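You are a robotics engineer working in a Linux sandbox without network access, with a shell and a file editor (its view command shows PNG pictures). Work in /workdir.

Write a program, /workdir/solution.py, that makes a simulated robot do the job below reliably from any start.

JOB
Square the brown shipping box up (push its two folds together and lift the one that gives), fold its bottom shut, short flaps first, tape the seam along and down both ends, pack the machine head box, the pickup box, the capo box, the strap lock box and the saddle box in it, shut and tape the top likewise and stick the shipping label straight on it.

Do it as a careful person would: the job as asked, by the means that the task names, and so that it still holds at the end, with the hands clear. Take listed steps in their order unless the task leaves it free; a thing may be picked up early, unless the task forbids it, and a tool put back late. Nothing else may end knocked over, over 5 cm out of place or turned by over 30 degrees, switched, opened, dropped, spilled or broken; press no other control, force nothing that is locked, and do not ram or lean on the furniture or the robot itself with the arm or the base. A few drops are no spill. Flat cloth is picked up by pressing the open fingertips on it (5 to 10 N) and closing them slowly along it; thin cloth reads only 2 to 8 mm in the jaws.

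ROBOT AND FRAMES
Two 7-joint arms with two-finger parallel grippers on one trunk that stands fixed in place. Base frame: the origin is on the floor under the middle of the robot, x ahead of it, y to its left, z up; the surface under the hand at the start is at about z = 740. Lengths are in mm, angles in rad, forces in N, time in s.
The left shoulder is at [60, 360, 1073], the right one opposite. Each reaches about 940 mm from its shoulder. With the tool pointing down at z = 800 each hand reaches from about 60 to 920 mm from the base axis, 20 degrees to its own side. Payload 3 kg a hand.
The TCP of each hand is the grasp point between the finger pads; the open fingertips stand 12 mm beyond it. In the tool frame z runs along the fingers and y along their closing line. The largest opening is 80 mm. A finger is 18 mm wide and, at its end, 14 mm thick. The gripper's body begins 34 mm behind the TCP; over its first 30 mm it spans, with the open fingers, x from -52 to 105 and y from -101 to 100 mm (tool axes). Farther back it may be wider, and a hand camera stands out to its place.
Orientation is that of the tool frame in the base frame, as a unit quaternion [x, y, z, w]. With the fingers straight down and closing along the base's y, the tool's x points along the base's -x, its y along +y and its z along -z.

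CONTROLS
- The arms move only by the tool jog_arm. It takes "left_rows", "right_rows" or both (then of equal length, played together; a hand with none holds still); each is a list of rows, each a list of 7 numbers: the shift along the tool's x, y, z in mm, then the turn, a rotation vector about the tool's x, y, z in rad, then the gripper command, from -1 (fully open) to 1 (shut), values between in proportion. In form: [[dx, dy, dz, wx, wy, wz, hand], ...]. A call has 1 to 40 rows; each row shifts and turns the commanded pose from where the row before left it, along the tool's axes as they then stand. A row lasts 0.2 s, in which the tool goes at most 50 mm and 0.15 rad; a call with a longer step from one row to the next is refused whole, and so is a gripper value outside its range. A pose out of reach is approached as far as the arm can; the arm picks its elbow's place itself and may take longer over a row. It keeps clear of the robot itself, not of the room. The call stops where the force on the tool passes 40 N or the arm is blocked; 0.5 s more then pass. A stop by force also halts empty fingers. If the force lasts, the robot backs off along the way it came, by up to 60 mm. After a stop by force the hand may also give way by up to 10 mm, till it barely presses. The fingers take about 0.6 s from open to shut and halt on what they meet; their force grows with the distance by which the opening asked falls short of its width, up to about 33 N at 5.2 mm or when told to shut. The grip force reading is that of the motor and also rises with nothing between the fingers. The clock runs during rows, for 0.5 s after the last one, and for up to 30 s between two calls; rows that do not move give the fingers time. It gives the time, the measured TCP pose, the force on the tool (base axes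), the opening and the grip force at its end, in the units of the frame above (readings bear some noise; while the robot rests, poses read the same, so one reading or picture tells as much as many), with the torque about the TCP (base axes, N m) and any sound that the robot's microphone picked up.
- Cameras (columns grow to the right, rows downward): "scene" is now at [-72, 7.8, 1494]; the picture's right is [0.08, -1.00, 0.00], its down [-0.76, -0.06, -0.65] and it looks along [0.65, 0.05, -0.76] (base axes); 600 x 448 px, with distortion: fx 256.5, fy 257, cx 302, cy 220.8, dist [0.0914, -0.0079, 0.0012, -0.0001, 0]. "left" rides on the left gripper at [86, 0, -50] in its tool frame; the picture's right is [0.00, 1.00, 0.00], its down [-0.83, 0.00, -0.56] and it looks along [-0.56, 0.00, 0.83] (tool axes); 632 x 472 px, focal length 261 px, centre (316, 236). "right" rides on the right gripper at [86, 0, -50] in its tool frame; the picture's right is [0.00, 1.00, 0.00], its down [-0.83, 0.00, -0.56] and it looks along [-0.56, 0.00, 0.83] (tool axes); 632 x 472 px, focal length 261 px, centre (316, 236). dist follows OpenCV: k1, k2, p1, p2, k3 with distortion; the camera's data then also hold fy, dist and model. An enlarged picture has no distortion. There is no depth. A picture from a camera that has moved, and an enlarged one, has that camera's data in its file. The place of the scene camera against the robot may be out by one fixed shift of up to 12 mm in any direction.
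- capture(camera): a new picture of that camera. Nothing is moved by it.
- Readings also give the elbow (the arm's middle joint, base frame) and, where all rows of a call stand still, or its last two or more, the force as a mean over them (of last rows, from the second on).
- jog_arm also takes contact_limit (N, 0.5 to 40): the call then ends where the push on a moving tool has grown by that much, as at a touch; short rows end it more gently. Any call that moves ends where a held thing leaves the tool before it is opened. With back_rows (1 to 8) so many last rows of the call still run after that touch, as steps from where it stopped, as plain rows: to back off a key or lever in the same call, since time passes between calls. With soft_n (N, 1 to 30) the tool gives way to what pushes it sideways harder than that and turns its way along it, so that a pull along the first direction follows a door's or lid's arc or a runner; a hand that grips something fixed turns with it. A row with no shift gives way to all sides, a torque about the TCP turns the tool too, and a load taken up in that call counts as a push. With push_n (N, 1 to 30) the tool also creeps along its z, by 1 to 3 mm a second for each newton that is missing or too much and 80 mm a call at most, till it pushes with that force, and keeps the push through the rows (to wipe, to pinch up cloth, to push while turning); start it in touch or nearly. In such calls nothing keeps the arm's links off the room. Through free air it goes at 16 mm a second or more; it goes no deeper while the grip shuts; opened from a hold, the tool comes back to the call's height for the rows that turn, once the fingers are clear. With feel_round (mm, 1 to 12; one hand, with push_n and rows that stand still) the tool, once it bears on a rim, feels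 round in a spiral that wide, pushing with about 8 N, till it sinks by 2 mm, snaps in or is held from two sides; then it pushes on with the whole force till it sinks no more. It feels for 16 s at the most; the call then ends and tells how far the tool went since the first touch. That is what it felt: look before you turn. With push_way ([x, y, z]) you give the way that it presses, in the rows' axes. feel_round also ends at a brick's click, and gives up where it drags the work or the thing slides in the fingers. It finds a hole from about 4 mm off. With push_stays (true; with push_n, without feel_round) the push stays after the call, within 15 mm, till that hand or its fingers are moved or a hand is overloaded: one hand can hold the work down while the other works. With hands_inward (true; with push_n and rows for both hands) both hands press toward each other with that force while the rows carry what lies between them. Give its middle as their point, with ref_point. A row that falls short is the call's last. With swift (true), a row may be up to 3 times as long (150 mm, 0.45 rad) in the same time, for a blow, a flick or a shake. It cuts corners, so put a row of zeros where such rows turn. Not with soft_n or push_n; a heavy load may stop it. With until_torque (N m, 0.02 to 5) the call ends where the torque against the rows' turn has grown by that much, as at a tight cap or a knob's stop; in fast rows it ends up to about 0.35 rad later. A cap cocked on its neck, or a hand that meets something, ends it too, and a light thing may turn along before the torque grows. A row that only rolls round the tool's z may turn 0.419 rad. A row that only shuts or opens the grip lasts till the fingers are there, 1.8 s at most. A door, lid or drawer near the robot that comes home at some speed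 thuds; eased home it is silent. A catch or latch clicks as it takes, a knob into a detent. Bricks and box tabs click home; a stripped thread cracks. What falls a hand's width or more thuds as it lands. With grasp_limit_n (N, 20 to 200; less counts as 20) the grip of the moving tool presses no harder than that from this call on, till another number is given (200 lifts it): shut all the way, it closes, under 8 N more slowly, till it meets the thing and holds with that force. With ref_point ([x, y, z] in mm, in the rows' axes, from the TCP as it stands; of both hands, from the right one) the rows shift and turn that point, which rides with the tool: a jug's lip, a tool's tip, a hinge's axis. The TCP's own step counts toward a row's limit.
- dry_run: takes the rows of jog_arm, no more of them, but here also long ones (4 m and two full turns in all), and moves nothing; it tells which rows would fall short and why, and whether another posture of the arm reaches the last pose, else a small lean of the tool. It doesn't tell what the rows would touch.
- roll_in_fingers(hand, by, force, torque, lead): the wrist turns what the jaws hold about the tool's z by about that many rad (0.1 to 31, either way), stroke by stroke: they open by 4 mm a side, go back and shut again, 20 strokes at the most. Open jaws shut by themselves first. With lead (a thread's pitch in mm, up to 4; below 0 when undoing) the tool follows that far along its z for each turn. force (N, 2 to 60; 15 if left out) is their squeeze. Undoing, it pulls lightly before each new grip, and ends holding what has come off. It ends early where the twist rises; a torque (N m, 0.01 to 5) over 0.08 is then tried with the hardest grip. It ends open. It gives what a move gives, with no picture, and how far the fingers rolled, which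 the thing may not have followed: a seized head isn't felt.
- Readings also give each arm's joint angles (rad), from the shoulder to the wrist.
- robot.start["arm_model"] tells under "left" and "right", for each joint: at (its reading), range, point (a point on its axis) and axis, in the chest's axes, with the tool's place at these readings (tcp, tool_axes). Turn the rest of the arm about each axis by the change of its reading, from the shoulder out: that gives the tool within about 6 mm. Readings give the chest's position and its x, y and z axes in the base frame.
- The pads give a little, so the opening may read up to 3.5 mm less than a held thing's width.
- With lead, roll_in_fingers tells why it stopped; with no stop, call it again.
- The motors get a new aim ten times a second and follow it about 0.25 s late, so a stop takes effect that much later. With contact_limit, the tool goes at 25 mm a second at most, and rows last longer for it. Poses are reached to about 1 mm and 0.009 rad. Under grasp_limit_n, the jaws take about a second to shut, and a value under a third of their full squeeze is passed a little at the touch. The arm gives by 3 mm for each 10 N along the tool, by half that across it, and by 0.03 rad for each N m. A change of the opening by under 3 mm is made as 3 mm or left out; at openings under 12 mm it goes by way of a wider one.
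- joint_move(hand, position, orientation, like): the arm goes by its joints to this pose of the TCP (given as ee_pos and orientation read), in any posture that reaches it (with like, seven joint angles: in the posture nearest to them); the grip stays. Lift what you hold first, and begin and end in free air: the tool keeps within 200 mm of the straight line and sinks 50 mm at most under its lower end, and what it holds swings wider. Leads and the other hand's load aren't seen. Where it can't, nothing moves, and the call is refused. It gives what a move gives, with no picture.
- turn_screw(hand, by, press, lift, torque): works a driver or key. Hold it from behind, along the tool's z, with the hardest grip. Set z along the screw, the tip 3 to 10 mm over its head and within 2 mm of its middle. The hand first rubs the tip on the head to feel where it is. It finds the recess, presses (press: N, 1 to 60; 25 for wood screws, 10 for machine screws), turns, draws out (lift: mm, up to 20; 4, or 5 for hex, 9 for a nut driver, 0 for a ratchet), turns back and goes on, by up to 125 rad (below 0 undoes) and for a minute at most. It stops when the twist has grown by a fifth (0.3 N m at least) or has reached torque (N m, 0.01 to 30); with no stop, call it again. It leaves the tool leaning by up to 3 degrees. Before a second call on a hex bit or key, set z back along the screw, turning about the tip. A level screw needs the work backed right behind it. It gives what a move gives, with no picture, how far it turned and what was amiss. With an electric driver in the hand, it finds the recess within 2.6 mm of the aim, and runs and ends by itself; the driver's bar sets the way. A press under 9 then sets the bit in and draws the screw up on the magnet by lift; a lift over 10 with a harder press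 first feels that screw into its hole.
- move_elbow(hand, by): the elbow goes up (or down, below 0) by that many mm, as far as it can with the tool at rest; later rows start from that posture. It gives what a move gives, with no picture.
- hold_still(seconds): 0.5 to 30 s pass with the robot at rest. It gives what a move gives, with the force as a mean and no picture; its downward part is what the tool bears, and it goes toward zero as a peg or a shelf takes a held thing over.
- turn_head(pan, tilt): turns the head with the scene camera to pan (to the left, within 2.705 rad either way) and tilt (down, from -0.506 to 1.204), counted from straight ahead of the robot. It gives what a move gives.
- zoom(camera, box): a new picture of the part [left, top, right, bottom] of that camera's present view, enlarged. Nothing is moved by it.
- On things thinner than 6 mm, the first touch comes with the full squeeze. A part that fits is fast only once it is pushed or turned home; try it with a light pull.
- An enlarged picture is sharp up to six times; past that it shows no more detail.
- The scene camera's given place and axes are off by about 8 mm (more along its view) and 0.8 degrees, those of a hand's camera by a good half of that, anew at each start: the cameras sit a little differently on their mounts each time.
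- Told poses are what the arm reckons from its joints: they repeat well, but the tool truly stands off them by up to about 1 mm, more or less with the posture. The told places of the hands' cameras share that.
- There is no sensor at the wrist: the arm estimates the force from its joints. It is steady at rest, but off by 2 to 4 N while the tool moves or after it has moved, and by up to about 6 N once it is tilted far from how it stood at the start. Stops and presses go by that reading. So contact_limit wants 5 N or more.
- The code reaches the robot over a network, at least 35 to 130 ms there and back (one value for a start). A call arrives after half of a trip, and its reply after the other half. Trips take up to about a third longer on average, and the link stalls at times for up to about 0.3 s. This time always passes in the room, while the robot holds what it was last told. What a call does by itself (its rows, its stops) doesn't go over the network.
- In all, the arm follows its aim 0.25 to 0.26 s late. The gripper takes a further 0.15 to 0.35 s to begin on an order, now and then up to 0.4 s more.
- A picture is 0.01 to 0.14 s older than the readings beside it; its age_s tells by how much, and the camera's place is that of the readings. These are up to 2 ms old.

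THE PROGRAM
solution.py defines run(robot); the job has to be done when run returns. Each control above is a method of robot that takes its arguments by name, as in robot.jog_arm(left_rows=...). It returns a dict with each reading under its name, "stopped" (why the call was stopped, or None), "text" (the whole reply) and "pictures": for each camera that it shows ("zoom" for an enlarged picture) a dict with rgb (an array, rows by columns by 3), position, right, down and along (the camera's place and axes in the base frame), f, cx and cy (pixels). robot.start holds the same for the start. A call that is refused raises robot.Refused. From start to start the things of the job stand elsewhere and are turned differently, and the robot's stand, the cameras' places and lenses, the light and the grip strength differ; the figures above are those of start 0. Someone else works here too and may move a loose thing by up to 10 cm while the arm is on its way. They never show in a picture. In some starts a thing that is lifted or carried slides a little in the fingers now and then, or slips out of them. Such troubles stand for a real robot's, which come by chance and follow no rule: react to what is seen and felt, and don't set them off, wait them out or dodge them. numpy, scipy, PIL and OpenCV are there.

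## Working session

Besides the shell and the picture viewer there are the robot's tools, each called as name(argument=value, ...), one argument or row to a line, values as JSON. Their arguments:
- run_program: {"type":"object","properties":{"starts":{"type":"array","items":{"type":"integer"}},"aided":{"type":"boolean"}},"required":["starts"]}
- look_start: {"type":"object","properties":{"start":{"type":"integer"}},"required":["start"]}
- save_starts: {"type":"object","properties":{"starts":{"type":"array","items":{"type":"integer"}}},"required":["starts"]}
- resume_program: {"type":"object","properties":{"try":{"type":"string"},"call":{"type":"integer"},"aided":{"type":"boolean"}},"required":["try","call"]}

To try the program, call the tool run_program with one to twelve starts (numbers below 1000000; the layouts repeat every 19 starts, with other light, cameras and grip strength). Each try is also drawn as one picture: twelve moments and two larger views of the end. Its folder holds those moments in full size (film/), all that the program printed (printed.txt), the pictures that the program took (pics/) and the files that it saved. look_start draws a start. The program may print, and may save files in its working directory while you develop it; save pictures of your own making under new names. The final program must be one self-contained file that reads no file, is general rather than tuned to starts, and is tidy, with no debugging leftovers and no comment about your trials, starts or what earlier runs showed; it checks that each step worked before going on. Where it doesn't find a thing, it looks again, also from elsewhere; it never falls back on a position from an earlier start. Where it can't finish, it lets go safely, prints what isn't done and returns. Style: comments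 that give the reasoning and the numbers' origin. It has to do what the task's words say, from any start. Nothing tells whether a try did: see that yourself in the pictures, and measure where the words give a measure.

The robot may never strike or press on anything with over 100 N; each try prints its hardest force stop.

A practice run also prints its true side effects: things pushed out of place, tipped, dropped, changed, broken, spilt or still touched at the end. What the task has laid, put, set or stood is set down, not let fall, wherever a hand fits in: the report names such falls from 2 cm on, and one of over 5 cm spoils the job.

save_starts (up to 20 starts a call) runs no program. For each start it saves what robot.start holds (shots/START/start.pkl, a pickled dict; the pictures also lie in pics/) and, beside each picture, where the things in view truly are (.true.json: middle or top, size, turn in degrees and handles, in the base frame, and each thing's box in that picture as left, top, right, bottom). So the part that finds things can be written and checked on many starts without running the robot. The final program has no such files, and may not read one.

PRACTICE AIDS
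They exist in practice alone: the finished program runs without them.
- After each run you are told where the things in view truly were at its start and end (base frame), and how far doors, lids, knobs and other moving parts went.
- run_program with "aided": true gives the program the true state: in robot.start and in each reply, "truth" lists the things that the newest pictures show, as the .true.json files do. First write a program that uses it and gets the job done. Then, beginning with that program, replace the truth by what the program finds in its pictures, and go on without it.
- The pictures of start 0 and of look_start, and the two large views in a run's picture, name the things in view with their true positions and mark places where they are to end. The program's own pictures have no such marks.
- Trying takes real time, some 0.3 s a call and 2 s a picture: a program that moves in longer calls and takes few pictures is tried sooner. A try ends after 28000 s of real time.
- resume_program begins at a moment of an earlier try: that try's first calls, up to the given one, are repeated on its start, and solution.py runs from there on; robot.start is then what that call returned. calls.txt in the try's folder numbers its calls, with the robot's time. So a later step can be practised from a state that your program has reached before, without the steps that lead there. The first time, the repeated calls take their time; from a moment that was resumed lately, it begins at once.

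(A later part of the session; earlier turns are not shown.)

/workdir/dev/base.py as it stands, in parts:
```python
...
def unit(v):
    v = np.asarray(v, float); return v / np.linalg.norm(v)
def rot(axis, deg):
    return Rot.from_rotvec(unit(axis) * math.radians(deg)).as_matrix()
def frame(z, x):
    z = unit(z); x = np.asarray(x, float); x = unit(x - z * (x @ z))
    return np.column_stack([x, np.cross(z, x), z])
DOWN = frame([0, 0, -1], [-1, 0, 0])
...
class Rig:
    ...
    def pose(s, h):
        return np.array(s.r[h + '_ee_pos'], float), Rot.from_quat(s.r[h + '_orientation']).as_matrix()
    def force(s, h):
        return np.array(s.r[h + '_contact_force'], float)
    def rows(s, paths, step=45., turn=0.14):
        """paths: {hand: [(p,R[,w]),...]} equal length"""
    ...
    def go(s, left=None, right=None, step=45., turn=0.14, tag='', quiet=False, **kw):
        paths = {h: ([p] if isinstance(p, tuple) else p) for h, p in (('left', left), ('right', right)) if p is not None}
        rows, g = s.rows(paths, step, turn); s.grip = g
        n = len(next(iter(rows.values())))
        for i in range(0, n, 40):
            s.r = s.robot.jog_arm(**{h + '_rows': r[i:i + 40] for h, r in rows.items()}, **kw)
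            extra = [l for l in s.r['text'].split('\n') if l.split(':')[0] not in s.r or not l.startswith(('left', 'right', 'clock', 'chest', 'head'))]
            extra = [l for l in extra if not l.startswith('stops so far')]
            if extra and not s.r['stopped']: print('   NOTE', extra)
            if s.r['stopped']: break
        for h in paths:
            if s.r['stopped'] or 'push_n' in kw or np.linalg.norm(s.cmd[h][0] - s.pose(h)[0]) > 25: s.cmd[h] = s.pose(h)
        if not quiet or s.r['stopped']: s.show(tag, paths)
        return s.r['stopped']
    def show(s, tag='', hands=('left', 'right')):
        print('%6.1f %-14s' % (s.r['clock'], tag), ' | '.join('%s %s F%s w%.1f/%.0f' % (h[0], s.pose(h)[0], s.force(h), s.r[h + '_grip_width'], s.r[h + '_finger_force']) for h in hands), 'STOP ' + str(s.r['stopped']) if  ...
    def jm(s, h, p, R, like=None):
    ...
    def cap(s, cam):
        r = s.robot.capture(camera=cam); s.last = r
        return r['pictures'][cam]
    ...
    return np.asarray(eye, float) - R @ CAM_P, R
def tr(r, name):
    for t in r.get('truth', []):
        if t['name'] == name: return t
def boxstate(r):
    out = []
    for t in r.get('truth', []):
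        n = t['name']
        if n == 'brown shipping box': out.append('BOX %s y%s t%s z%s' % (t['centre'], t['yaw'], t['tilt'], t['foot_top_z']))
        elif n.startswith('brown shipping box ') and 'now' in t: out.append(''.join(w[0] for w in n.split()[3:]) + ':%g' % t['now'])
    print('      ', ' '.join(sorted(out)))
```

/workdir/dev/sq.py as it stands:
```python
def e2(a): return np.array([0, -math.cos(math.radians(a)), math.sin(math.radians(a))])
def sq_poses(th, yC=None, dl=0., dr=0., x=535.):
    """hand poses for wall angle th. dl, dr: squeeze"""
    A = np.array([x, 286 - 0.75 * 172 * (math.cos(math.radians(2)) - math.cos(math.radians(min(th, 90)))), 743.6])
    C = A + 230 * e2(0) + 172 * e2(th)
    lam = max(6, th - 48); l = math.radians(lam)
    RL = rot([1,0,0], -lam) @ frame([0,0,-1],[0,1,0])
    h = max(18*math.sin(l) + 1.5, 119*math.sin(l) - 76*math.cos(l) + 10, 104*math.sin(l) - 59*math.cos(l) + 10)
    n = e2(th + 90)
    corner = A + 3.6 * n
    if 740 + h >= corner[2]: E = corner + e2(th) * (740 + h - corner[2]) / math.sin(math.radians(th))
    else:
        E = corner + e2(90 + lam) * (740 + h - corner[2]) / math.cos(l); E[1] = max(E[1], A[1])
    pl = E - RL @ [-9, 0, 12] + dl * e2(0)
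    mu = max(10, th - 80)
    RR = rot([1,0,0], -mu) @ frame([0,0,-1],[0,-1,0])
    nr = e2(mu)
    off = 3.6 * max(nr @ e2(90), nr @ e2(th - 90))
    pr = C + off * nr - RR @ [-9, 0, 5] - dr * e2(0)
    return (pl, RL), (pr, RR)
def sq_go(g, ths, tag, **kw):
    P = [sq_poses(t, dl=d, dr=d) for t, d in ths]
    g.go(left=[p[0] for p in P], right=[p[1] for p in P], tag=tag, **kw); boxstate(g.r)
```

View /tmp/a.png

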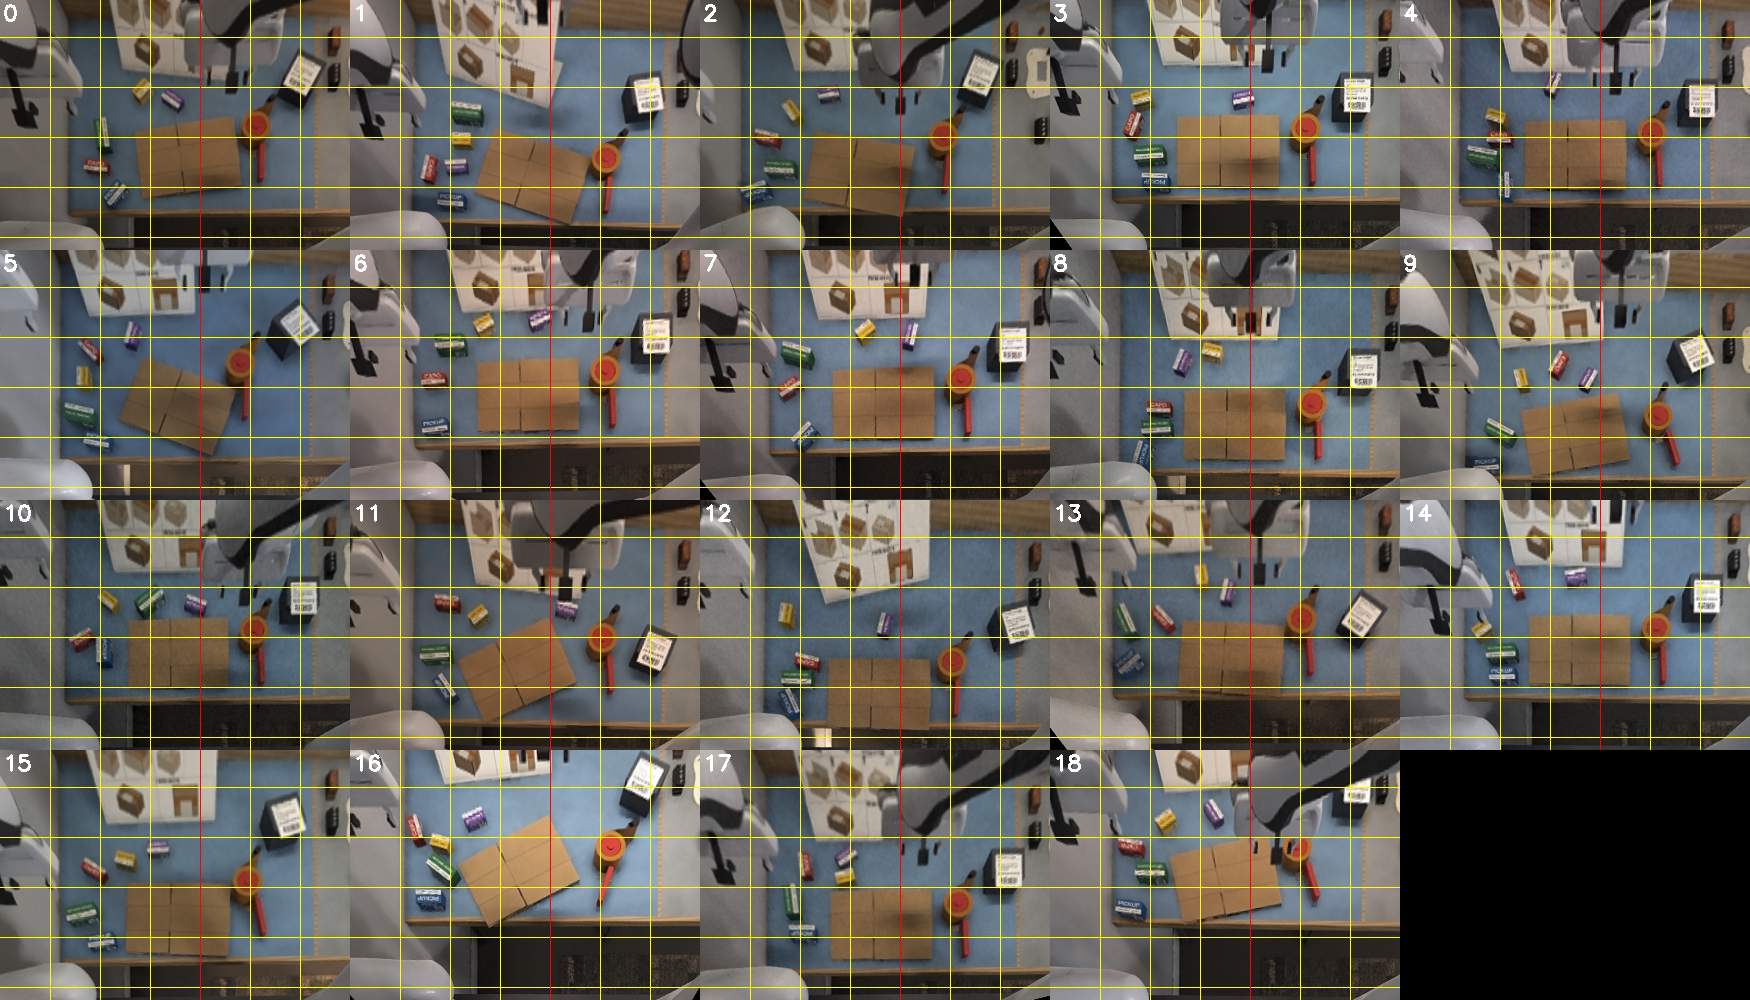

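```bash
cd /workdir && python3 - <<'EOF'
s=open('dev/base.py').read()
s=s.replace("""            s.r = s.robot.jog_arm(**{h + '_rows': r[i:i + 40] for h, r in rows.items()}, **kw)
""","""            q0 = {h: s.r[h + '_joint angles'] for h in rows}
            s.r = s.robot.jog_arm(**{h + '_rows': r[i:i + 40] for h, r in rows.items()}, **kw)
            if not s.r['stopped']:
                with open('joints.jsonl', 'a') as f:
                    for h in rows: f.write(json.dumps([h, q0[h], rows[h][i:i + 40], s.r[h + '_joint angles'], s.r[h + '_elbow']]) + '\\n')
""")
s=s.replace("'%s %s F%s w%.1f/%.0f' % (h[0], s.pose(h)[0], s.force(h), s.r[h + '_grip_width'], s.r[h + '_finger_force'])","'%s %s F%s w%.1f/%.0f e%.0f' % (h[0], s.pose(h)[0], s.force(h), s.r[h + '_grip_width'], s.r[h + '_finger_force'], s.r[h + '_elbow'][1])")
s=s.replace("""def boxstate(r):
    out = []""","""def boxstate(r):
    out = []
    if QUIET: return""").replace("def tr(r, name):","QUIET = False\ndef tr(r, name):")
open('dev/base.py','w').write(s)
s=open('dev/sq.py').read()
s=s.replace("lam = max(6, th - 48)","lam = max(6, min(th - 48, 25))").replace("mu = max(10, th - 80)","mu = float(np.interp(th, [40, 100], [10, 42]))")
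open('dev/sq.py','w').write(s)
EOF
cat > dev/e3.py <<'EOF'
def run(robot):
    g = Rig(robot)
    (pl, RL), (pr, RR) = sq_poses(2, dl=-6, dr=-6)
    g.go(left=(pl + 120*Z, RL, 40), right=(pr + 120*Z, RR, 10), quiet=True)
    g.go(left=(pl + 10*Z, RL), right=(pr + 10*Z, RR), quiet=True)
    g.cap('scene')
    sq_go(g, [(2, -6), (2, -6), (2, -2), (2, 0), (2, 2), (2, 4)] + [(t, 4) for t in (3, 4, 5, 6)] + [(6, 6), (6, 8), (6, 9)], 'push')
    sq_go(g, [(t, np.interp(t, [6, 20], [9, 3])) for t in range(8, 41, 2)], '40')
    sq_go(g, [(t, 2) for t in range(42, 71, 2)], '70')
    sq_go(g, [(t, 2) for t in range(72, 81, 2)], '80')
    def corner():
        b = tr(g.r, 'brown shipping box'); th = tr(g.r, 'brown shipping box left wall')['now']
        return b['centre'][1] - 115, th
    def rpose(yB, th, back=0):
        C = np.array([535, yB, 743.6]) + 172 * e2(th)
        RR = rot([1,0,0], -42) @ frame([0,0,-1],[0,-1,0]); nr = e2(42)
        return C + (3.6 + back) * nr - RR @ [-9, 0, 3], RR
    yB, th = corner()
    for t1 in (95, 110):
        g.go(right=[rpose(yB, t) for t in np.arange(th, t1 + .1, 3)], tag='to %d' % t1); g.show(); boxstate(g.r); th = t1
    g.cap('scene')
    yB, th = corner()
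    g.go(right=[rpose(yB, t, 2) for t in np.arange(th, 45, -3)], tag='release'); boxstate(g.r)
    g.r = robot.hold_still(seconds=5); boxstate(g.r)
    # flap law: push the back bottom flap down with the right fingertip
    g.go(left=([500, 330, 1000], RL), right=([500, -150, 1000], DOWN), quiet=True)
    g.cap('scene'); boxstate(g.last)
    f = tr(g.last, 'brown shipping box back bottom flap'); print(f)
    H = np.array(f['pivot'])
    Rf = rot([0,1,0], -45) @ DOWN
    def fpose(a):
        d = np.array([-math.cos(math.radians(a)), 0, -math.sin(math.radians(a))]); n = np.array([-math.sin(math.radians(a)), 0, math.cos(math.radians(a))])
        return H + 65 * d + 2 * n - Rf @ [0, 0, 12] + 6.4 * n * 0 + np.array([0,0,0]) - Rf @ [9 if a < 45 else -9, 0, 0], Rf
    g.go(right=[(fpose(0)[0] + 50*Z, Rf, 0), fpose(0)], quiet=True)
    for a1 in (20, 45, 70):
        g.go(right=[fpose(a) for a in np.arange(0, a1 + 1, 5)], tag='flap %d' % a1); boxstate(g.r)
        g.go(right=[fpose(a) for a in np.arange(a1, -6, -5)], quiet=True); boxstate(g.r)
    g.r = robot.hold_still(seconds=10); boxstate(g.r)
EOF
cat dev/base.py dev/sq.py dev/e3.py > solution.py
```

```text
(no output)
```

run_program(
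  starts=[6],
  aided=true,
)

```text
start 6: the program ran to its end; ended at 64 s after 22 calls; force stops 0; side effects: none; picture: runs/007_start6/film.png
truly, at the start (base frame, mm): brown shipping box middle [535.0, 171.0, 742.0], turned -90.0 degrees; machine head box middle [726.0, 376.0, 759.0], turned -90.0 degrees; brown shipping box inside top [490.0, 171.0, 829.0], turned -90.0 degrees; pickup box middle [411.0, 440.0, 758.0], turned -83.0 degrees; capo box middle [594.0, 447.0, 754.0], turned -87.0 degrees; strap lock box middle [798.0, 248.0, 755.0], turned -62.0 degrees; saddle box middle [821.0, 36.0, 752.0], turned -68.0 degrees; shipping label middle [680.0, -380.0, 815.0], turned -90.0 degrees; brown shipping box back wall middle [535.0, -1.0, 752.0], turned to 178.0 degrees (shut 90.0, open 0.0); red tape gun middle [548.0, -216.0, 769.0], turned 2.0 degrees; brown shipping box back bottom flap middle [441.0, -1.0, 752.0], turned to 0.0 degrees (shut 90.0, open 0.0); brown shipping box back top flap middle [629.0, -1.0, 752.0], turned to 0.0 degrees (shut 90.0, open 0.0); brown shipping box left bottom flap middle [445.0, 200.0, 749.0], turned to 0.0 degrees (shut 90.0, open 0.0); brown shipping box front bottom flap middle [441.0, 171.0, 742.0], turned to 0.0 degrees (shut 90.0, open 0.0); brown shipping box left wall middle [535.0, 200.0, 749.0], turned to 2.0 degrees (shut 90.0, open 0.0); brown shipping box front top flap middle [629.0, 171.0, 742.0], turned to 0.0 degrees (shut 90.0, open 0.0)
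truly, at the end (base frame, mm): brown shipping box middle [508.0, 78.0, 742.0], turned -78.0 degrees; machine head box middle [726.0, 376.0, 759.0], turned -90.0 degrees; brown shipping box inside top [464.0, 69.0, 829.0], turned -78.0 degrees; pickup box middle [411.0, 440.0, 758.0], turned -83.0 degrees; capo box middle [594.0, 447.0, 754.0], turned -87.0 degrees; strap lock box middle [798.0, 248.0, 755.0], turned -62.0 degrees; saddle box middle [821.0, 36.0, 752.0], turned -68.0 degrees; shipping label middle [680.0, -380.0, 815.0], turned -90.0 degrees; brown shipping box back bottom flap middle [449.0, -96.0, 813.0], turned to 1.7 degrees (shut 90.0, open 0.0); brown shipping box right bottom flap middle [461.0, -131.0, 776.0], turned to -0.5 degrees (shut 90.0, open 0.0); brown shipping box back wall middle [541.0, -76.0, 815.0], turned to 156.4 degrees (shut 90.0, open 0.0); brown shipping box right wall middle [549.0, -112.0, 776.0], turned to 23.6 degrees (shut 90.0, open 0.0); brown shipping box front bottom flap middle [415.0, 58.0, 743.0], turned to 1.3 degrees (shut 90.0, open 0.0); red tape gun middle [548.0, -216.0, 769.0], turned 2.0 degrees; brown shipping box left bottom flap middle [411.0, 95.0, 780.0], turned to -0.3 degrees (shut 90.0, open 0.0); brown shipping box back top flap middle [633.0, -56.0, 815.0], turned to 0.0 degrees (shut 90.0, open 0.0)
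truly, parts that move: brown shipping box back wall turns from 90 (shut) to 0 (open) degrees: 178 at the start, 66.3 to 178 on the way, 156.4 at the end; brown shipping box back bottom flap turns from 90 (shut) to 0 (open) degrees: 0 at the start, 0 to 1.8 on the way, 1.7 at the end; brown shipping box back top flap turns from 90 (shut) to 0 (open) degrees: 0 at the start, 0 to 0 on the way, 0 at the end; brown shipping box left bottom flap turns from 90 (shut) to 0 (open) degrees: 0 at the start, -0.3 to 0 on the way, -0.3 at the end; brown shipping box front bottom flap turns from 90 (shut) to 0 (open) degrees: 0 at the start, 0 to 1.4 on the way, 1.3 at the end; brown shipping box left wall turns from 90 (shut) to 0 (open) degrees: 2 at the start, 2 to 113.7 on the way, 23.6 at the end; brown shipping box front top flap turns from 90 (shut) to 0 (open) degrees: 0 at the start, 0 to 0 on the way, 0 at the end; brown shipping box left top flap turns from 90 (shut) to 0 (open) degrees: 0 at the start, 0 to 0 on the way, 0 at the end
F[ 0.1  7.6 -0.4] w39.9/0 e375 | r [535.6 -86.8 924.6] F[-0.8 -4.9  4.3] w10.2/0 e-253  
       BOX [535.0, 60.0, 743.0] y-90.0 t1 z[740.0, 747.0] bbf:0 btf:0 bw:97.8 fbf:0 ftf:0 lbf:0 ltf:0 lw:82.3
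  18.5 to 95          r [534.8 -49.9 925.8] F[ 0.1 -2.6  0.6] w10.2/0 e-215  
  18.5                l [535.2 193.9 755.9] F[ 0.6  4.1 -0.2] w39.9/0 e374 | r [534.8 -49.9 925.8] F[ 0.1 -2.6  0.6] w10.2/0 e-215  
       BOX [535.0, 31.0, 742.0] y-90.0 t0 z[740.0, 745.0] bbf:0 btf:0 bw:77.3 fbf:0 ftf:0 lbf:0 ltf:0 lw:102.7
  20.3 to 110         r [534.7  -4.6 919.4] F[0.7 0.4 4.2] w10.2/0 e-192  
  20.3                l [535.  193.6 755.9] F[ 0.8  3.4 -0.1] w39.9/0 e373 | r [534.7  -4.6 919.4] F[0.7 0.4 4.2] w10.2/0 e-192  
       BOX [535.0, 14.0, 742.0] y-90.0 t0 z[740.0, 744.0] bbf:0 btf:0 bw:66.3 fbf:0 ftf:0 lbf:0 ltf:0 lw:113.7
  25.6 release        r [ 534.8 -228.5  884.7] F[-0.3  0.  -1.3] w10.2/0 e-281  
       BOX [535.0, 14.0, 742.0] y-90.0 t0 z[740.0, 743.0] bbf:0 btf:0 bw:132.8 lw:47.2 rbf:0 rtf:0 rw:47.2
       BOX [535.0, 14.0, 742.0] y-90.0 t0 z[740.0, 743.0] bbf:0 btf:0 bw:132.8 lw:47.2 rbf:0 rtf:0 rw:47.2
       BOX [535.0, 14.0, 742.0] y-90.0 t0 z[740.0, 743.0] bbf:0 btf:0 bw:132.8 fbf:0 lbf:0 lw:47.2 rbf:0
{'name': 'brown shipping box back bottom flap', 'centre': [441.0, -103.0, 872.0], 'handles': [[405.0, -140.0, 872.0]], 'moves': 'turns', 'axis': [0.0, -1.0, 0.0], 'pivot': [484.0, -103.0, 872.0], 'now': 0.0, 'shut_open': [90.0, 0.0]}
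  38.7 flap 20        r [ 420.1 -106.4  867.9] F[ 0.9 -0.1 -1.1] w0.0/20 e-94  
       BOX [536.0, 31.0, 742.0] y-89.0 t0 z[740.0, 744.0] bbf:0.8 btf:0 bw:141.7 fbf:0.1 lbf:0 lw:38.3 rbf:0
       BOX [536.0, 31.0, 742.0] y-89.0 t0 z[740.0, 743.0] bbf:0.8 btf:0 bw:141.6 fbf:0.1 lbf:0 lw:38.4 rbf:0
  43.1 flap 45        r [ 422.  -106.1  830.8] F[ 0.9  0.6 -0.4] w0.0/21 e-76  
       BOX [527.0, 62.0, 748.0] y-84.0 t3 z[743.0, 753.0] bbf:1.4 btf:0 bw:155.8 fbf:1.4 lbf:-0.1 lw:24.2 rbf:-0.1
       BOX [527.0, 62.0, 742.0] y-84.0 t0 z[740.0, 743.0] bbf:1.4 btf:0 bw:152.2 fbf:1.3 lbf:-0.1 lw:27.8 rbf:-0.1
  49.4 flap 70        r [ 444.7 -105.9  815.5] F[-0.1  1.7  1.1] w0.0/20 e-65  
       BOX [531.0, 83.0, 755.0] y-78.0 t6 z[747.0, 763.0] bbf:1.8 btf:0 bw:162 fbf:1.3 lbf:-0.3 lw:18 rbf:-0.7
       BOX [508.0, 78.0, 742.0] y-78.0 t0 z[740.0, 743.0] bbf:1.7 btf:0 bw:156.4 fbf:1.3 lbf:-0.3 lw:23.6 rbf:-0.5
       BOX [508.0, 78.0, 742.0] y-78.0 t0 z[740.0, 743.0] bbf:1.7 btf:0 bw:156.4 fbf:1.3 lbf:-0.3 lw:23.6 rbf:-0.5
```

```bash
cd /workdir; head -14 $(ls -d runs/* | tail -1)/printed.txt; ls $(ls -d runs/* | tail -1)
```

```text
   7.6 push           l [534.8 294.6 755. ] F[-0.8 19.4  0.5] w39.9/0 e330 | r [ 535.5 -123.9  766.5] F[  0.3 -18.5   0.2] w10.2/0 e-265  
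       BOX [535.0, 171.0, 745.0] y-90.0 t1 z[740.0, 749.0] bbf:0 btf:0 bw:178 ftf:0 lbf:0 ltf:0 lw:2
  11.6 40             l [534.8 268.  754.4] F[ 0.   6.9 -0.1] w39.9/0 e319 | r [ 535.4 -113.9  861.5] F[ 0.8 -5.8  0.8] w10.2/0 e-286  
       BOX [535.0, 142.0, 742.0] y-90.0 t0 z[740.0, 744.0] bbf:0 btf:0 bw:140 ftf:0 lbf:0 ltf:0 lw:40
  15.2 70             l [534.8 214.7 755.6] F[-0.1  3.9 -1. ] w39.9/0 e367 | r [535.2 -93.6 916.1] F[ 0.3 -2.6  3.8] w10.2/0 e-265  
       BOX [535.0, 85.0, 744.0] y-90.0 t1 z[740.0, 749.0] bbf:0 btf:0 bw:108.1 fbf:0 ftf:0 lbf:0 ltf:0 lw:72
  16.7 80             l [535.6 195.  756.4] F[ 0.1  7.6 -0.4] w39.9/0 e375 | r [535.6 -86.8 924.6] F[-0.8 -4.9  4.3] w10.2/0 e-253  
       BOX [535.0, 60.0, 743.0] y-90.0 t1 z[740.0, 747.0] bbf:0 btf:0 bw:97.8 fbf:0 ftf:0 lbf:0 ltf:0 lw:82.3
  18.5 to 95          r [534.8 -49.9 925.8] F[ 0.1 -2.6  0.6] w10.2/0 e-215  
  18.5                l [535.2 193.9 755.9] F[ 0.6  4.1 -0.2] w39.9/0 e374 | r [534.8 -49.9 925.8] F[ 0.1 -2.6  0.6] w10.2/0 e-215  
       BOX [535.0, 31.0, 742.0] y-90.0 t0 z[740.0, 745.0] bbf:0 btf:0 bw:77.3 fbf:0 ftf:0 lbf:0 ltf:0 lw:102.7
  20.3 to 110         r [534.7  -4.6 919.4] F[0.7 0.4 4.2] w10.2/0 e-192  
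  20.3                l [535.  193.6 755.9] F[ 0.8  3.4 -0.1] w39.9/0 e373 | r [534.7  -4.6 919.4] F[0.7 0.4 4.2] w10.2/0 e-192  
       BOX [535.0, 14.0, 742.0] y-90.0 t0 z[740.0, 744.0] bbf:0 btf:0 bw:66.3 fbf:0 ftf:0 lbf:0 ltf:0 lw:113.7
calls.txt
film
film.png
joints.jsonl
pics
printed.txt
solution.py
```

```bash
cd /workdir
cat > dev/kin.py <<'EOF'
import sys, pickle; sys.path.insert(0,'/workdir/dev')
from base import *
def _rod(a, t):
    K = np.array([[0, -a[2], a[1]], [a[2], 0, -a[0]], [-a[1], a[0], 0]])
    return np.eye(3) + math.sin(t) * K + (1 - math.cos(t)) * K @ K
class Arm:
    def __init__(s, m, chest):
        s.at = np.array(m['at']); s.lim = np.array(m['range']); s.pt = np.array(m['point']) + chest
        s.ax = np.array([unit(a) for a in m['axis']]); s.tcp = np.array(m['tcp']) + chest
        s.R0 = Rot.from_matrix(np.array(m['tool_axes']).T).as_matrix()
    def fk(s, q):
        R = np.eye(3); t = np.zeros(3); P = np.empty((7, 3)); A = np.empty((7, 3))
        for i in range(7):
            P[i] = R @ s.pt[i] + t; A[i] = R @ s.ax[i]
            Ri = _rod(A[i], q[i] - s.at[i]); R = Ri @ R; t = Ri @ (t - P[i]) + P[i]
        return R @ s.tcp + t, R @ s.R0, P, A
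    def jac(s, q):
        p, R, P, A = s.fk(q)
        return p, R, np.vstack([np.cross(A, p - P).T / 1000, A.T]), P, A
def load(start=6):
    d = pickle.load(open(f'/workdir/shots/{start}/start.pkl', 'rb'))
    return {h: Arm(d['arm_model'][h], np.array(d['chest position'])) for h in ('left', 'right')}, d
if __name__ == '__main__':
    import glob
    np.set_printoptions(precision=2)
    arms, d = load()
    for f in sorted(glob.glob('/workdir/runs/*/joints.jsonl')):
      for l in open(f):
        h, q0, rows, q1, el = json.loads(l); a = arms[h]; q = np.array(q0); p, R, _, _ = a.fk(q)
        for r in rows:
            for k in range(2):
                p = p + R @ np.array(r[:3]) / 2; R = R @ Rot.from_rotvec(np.array(r[3:6]) / 2).as_matrix()
                for it in range(3):
                    pc, Rc, J, P, A = a.jac(q)
                    q = q + np.linalg.pinv(J) @ np.r_[(p - pc) / 1000, Rot.from_matrix(R @ Rc.T).as_rotvec()]
        J = a.jac(q)[2]; n = np.linalg.svd(J)[2][-1]; n = n * np.sign(n[0])
        print(h[0], len(rows), np.array(q1), 'null dev %.3f' % (n @ (np.array(q1) - q)), 'moved %.2f' % np.linalg.norm(np.array(q1) - q0), 'to home %.2f' % (n @ (a.at - np.array(q1))), 'to mid %.2f' % (n @ (a.lim.mean(1) - np.array(q1))))
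EOF
python3 dev/kin.py
```

```text
l 12 [ 0.17  0.15 -0.06  2.48  0.23  0.52 -1.66] null dev -0.001 moved 1.87 to home -0.52 to mid -0.30
r 12 [ 0.34  0.28  0.14  2.24 -0.3   0.73 -0.86] null dev -0.014 moved 1.45 to home -0.08 to mid -0.09
l 3 [ 0.11  0.45  0.03  2.43  0.35  0.26 -1.77] null dev -0.025 moved 0.45 to home -1.01 to mid -0.58
r 3 [ 0.38  0.55  0.08  2.19 -0.42  0.52 -0.74] null dev -0.008 moved 0.38 to home -0.23 to mid -0.03
l 13 [ 0.13  0.48  0.03  2.41  0.34  0.24 -1.74] null dev -0.008 moved 0.05 to home -1.05 to mid -0.60
r 13 [ 0.38  0.55  0.09  2.17 -0.41  0.54 -0.74] null dev -0.004 moved 0.03 to home -0.22 to mid -0.02
l 17 [ 0.17  0.49  0.04  2.4   0.34  0.24 -1.69] null dev -0.007 moved 0.07 to home -1.05 to mid -0.60
r 17 [ 0.35  0.34  0.16  2.2  -0.32  0.72 -0.82] null dev -0.009 moved 0.32 to home -0.09 to mid -0.06
l 15 [-0.18  0.56  0.44  2.36  0.67  0.24 -2.03] null dev 0.050 moved 0.71 to home -0.91 to mid -0.49
r 15 [ 0.48  0.34  0.15  2.01 -0.46  1.12 -0.67] null dev -0.003 moved 0.51 to home -0.03 to mid -0.09
l 5 [-0.24  0.59  0.52  2.34  0.72  0.24 -2.07] null dev -0.004 moved 0.12 to home -0.86 to mid -0.44
r 5 [ 0.52  0.38  0.14  1.93 -0.5   1.25 -0.64] null dev -0.000 moved 0.17 to home -0.02 to mid -0.08
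r 6 [ 0.63  0.53  0.14  1.72 -0.57  1.49 -0.57] null dev -0.003 moved 0.38 to home 0.02 to mid -0.01
r 6 [ 0.68  0.63  0.16  1.57 -0.56  1.55 -0.55] null dev -0.000 moved 0.20 to home 0.05 to mid 0.06
r 23 [ 0.44  0.33  0.04  2.17 -0.72  1.15 -0.62] null dev -0.009 moved 0.85 to home 0.00 to mid -0.13
l 13 [-0.24 -0.24  0.28  2.52  0.23  0.85 -1.69] null dev -0.003 moved 1.23 to home 0.51 to mid 0.54
r 13 [ 0.39 -0.09  0.05  2.37  0.01  0.87  0.43] null dev -0.015 moved 1.39 to home 0.02 to mid -0.32
r 8 [-0.89 -0.96  1.59  2.8  -0.86 -0.42  1.91] null dev -1.181 moved 3.09 to home 2.01 to mid 1.75
r 5 [-0.96 -0.98  1.71  2.81 -0.66 -0.46  1.78] null dev -0.209 moved 0.28 to home -1.58 to mid -2.45
r 6 [-0.86 -0.83  1.61  2.85 -0.59 -0.36  1.62] null dev 0.201 moved 0.29 to home 1.28 to mid 2.10
r 10 [-1.05 -1.01  1.91  2.8  -0.39 -0.51  1.64] null dev -0.104 moved 0.48 to home -0.91 to mid -1.79
r 11 [-0.86 -0.81  1.63  2.87 -0.49 -0.35  1.52] null dev 0.026 moved 0.46 to home 0.96 to mid 1.76
r 15 [-1.18 -1.03  2.    2.73 -0.31 -0.54  1.55] null dev -0.116 moved 0.61 to home -0.64 to mid -1.55
r 16 [-0.85 -0.78  1.66  2.88 -0.37 -0.34  1.42] null dev 0.029 moved 0.61 to home 0.73 to mid 1.53
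```

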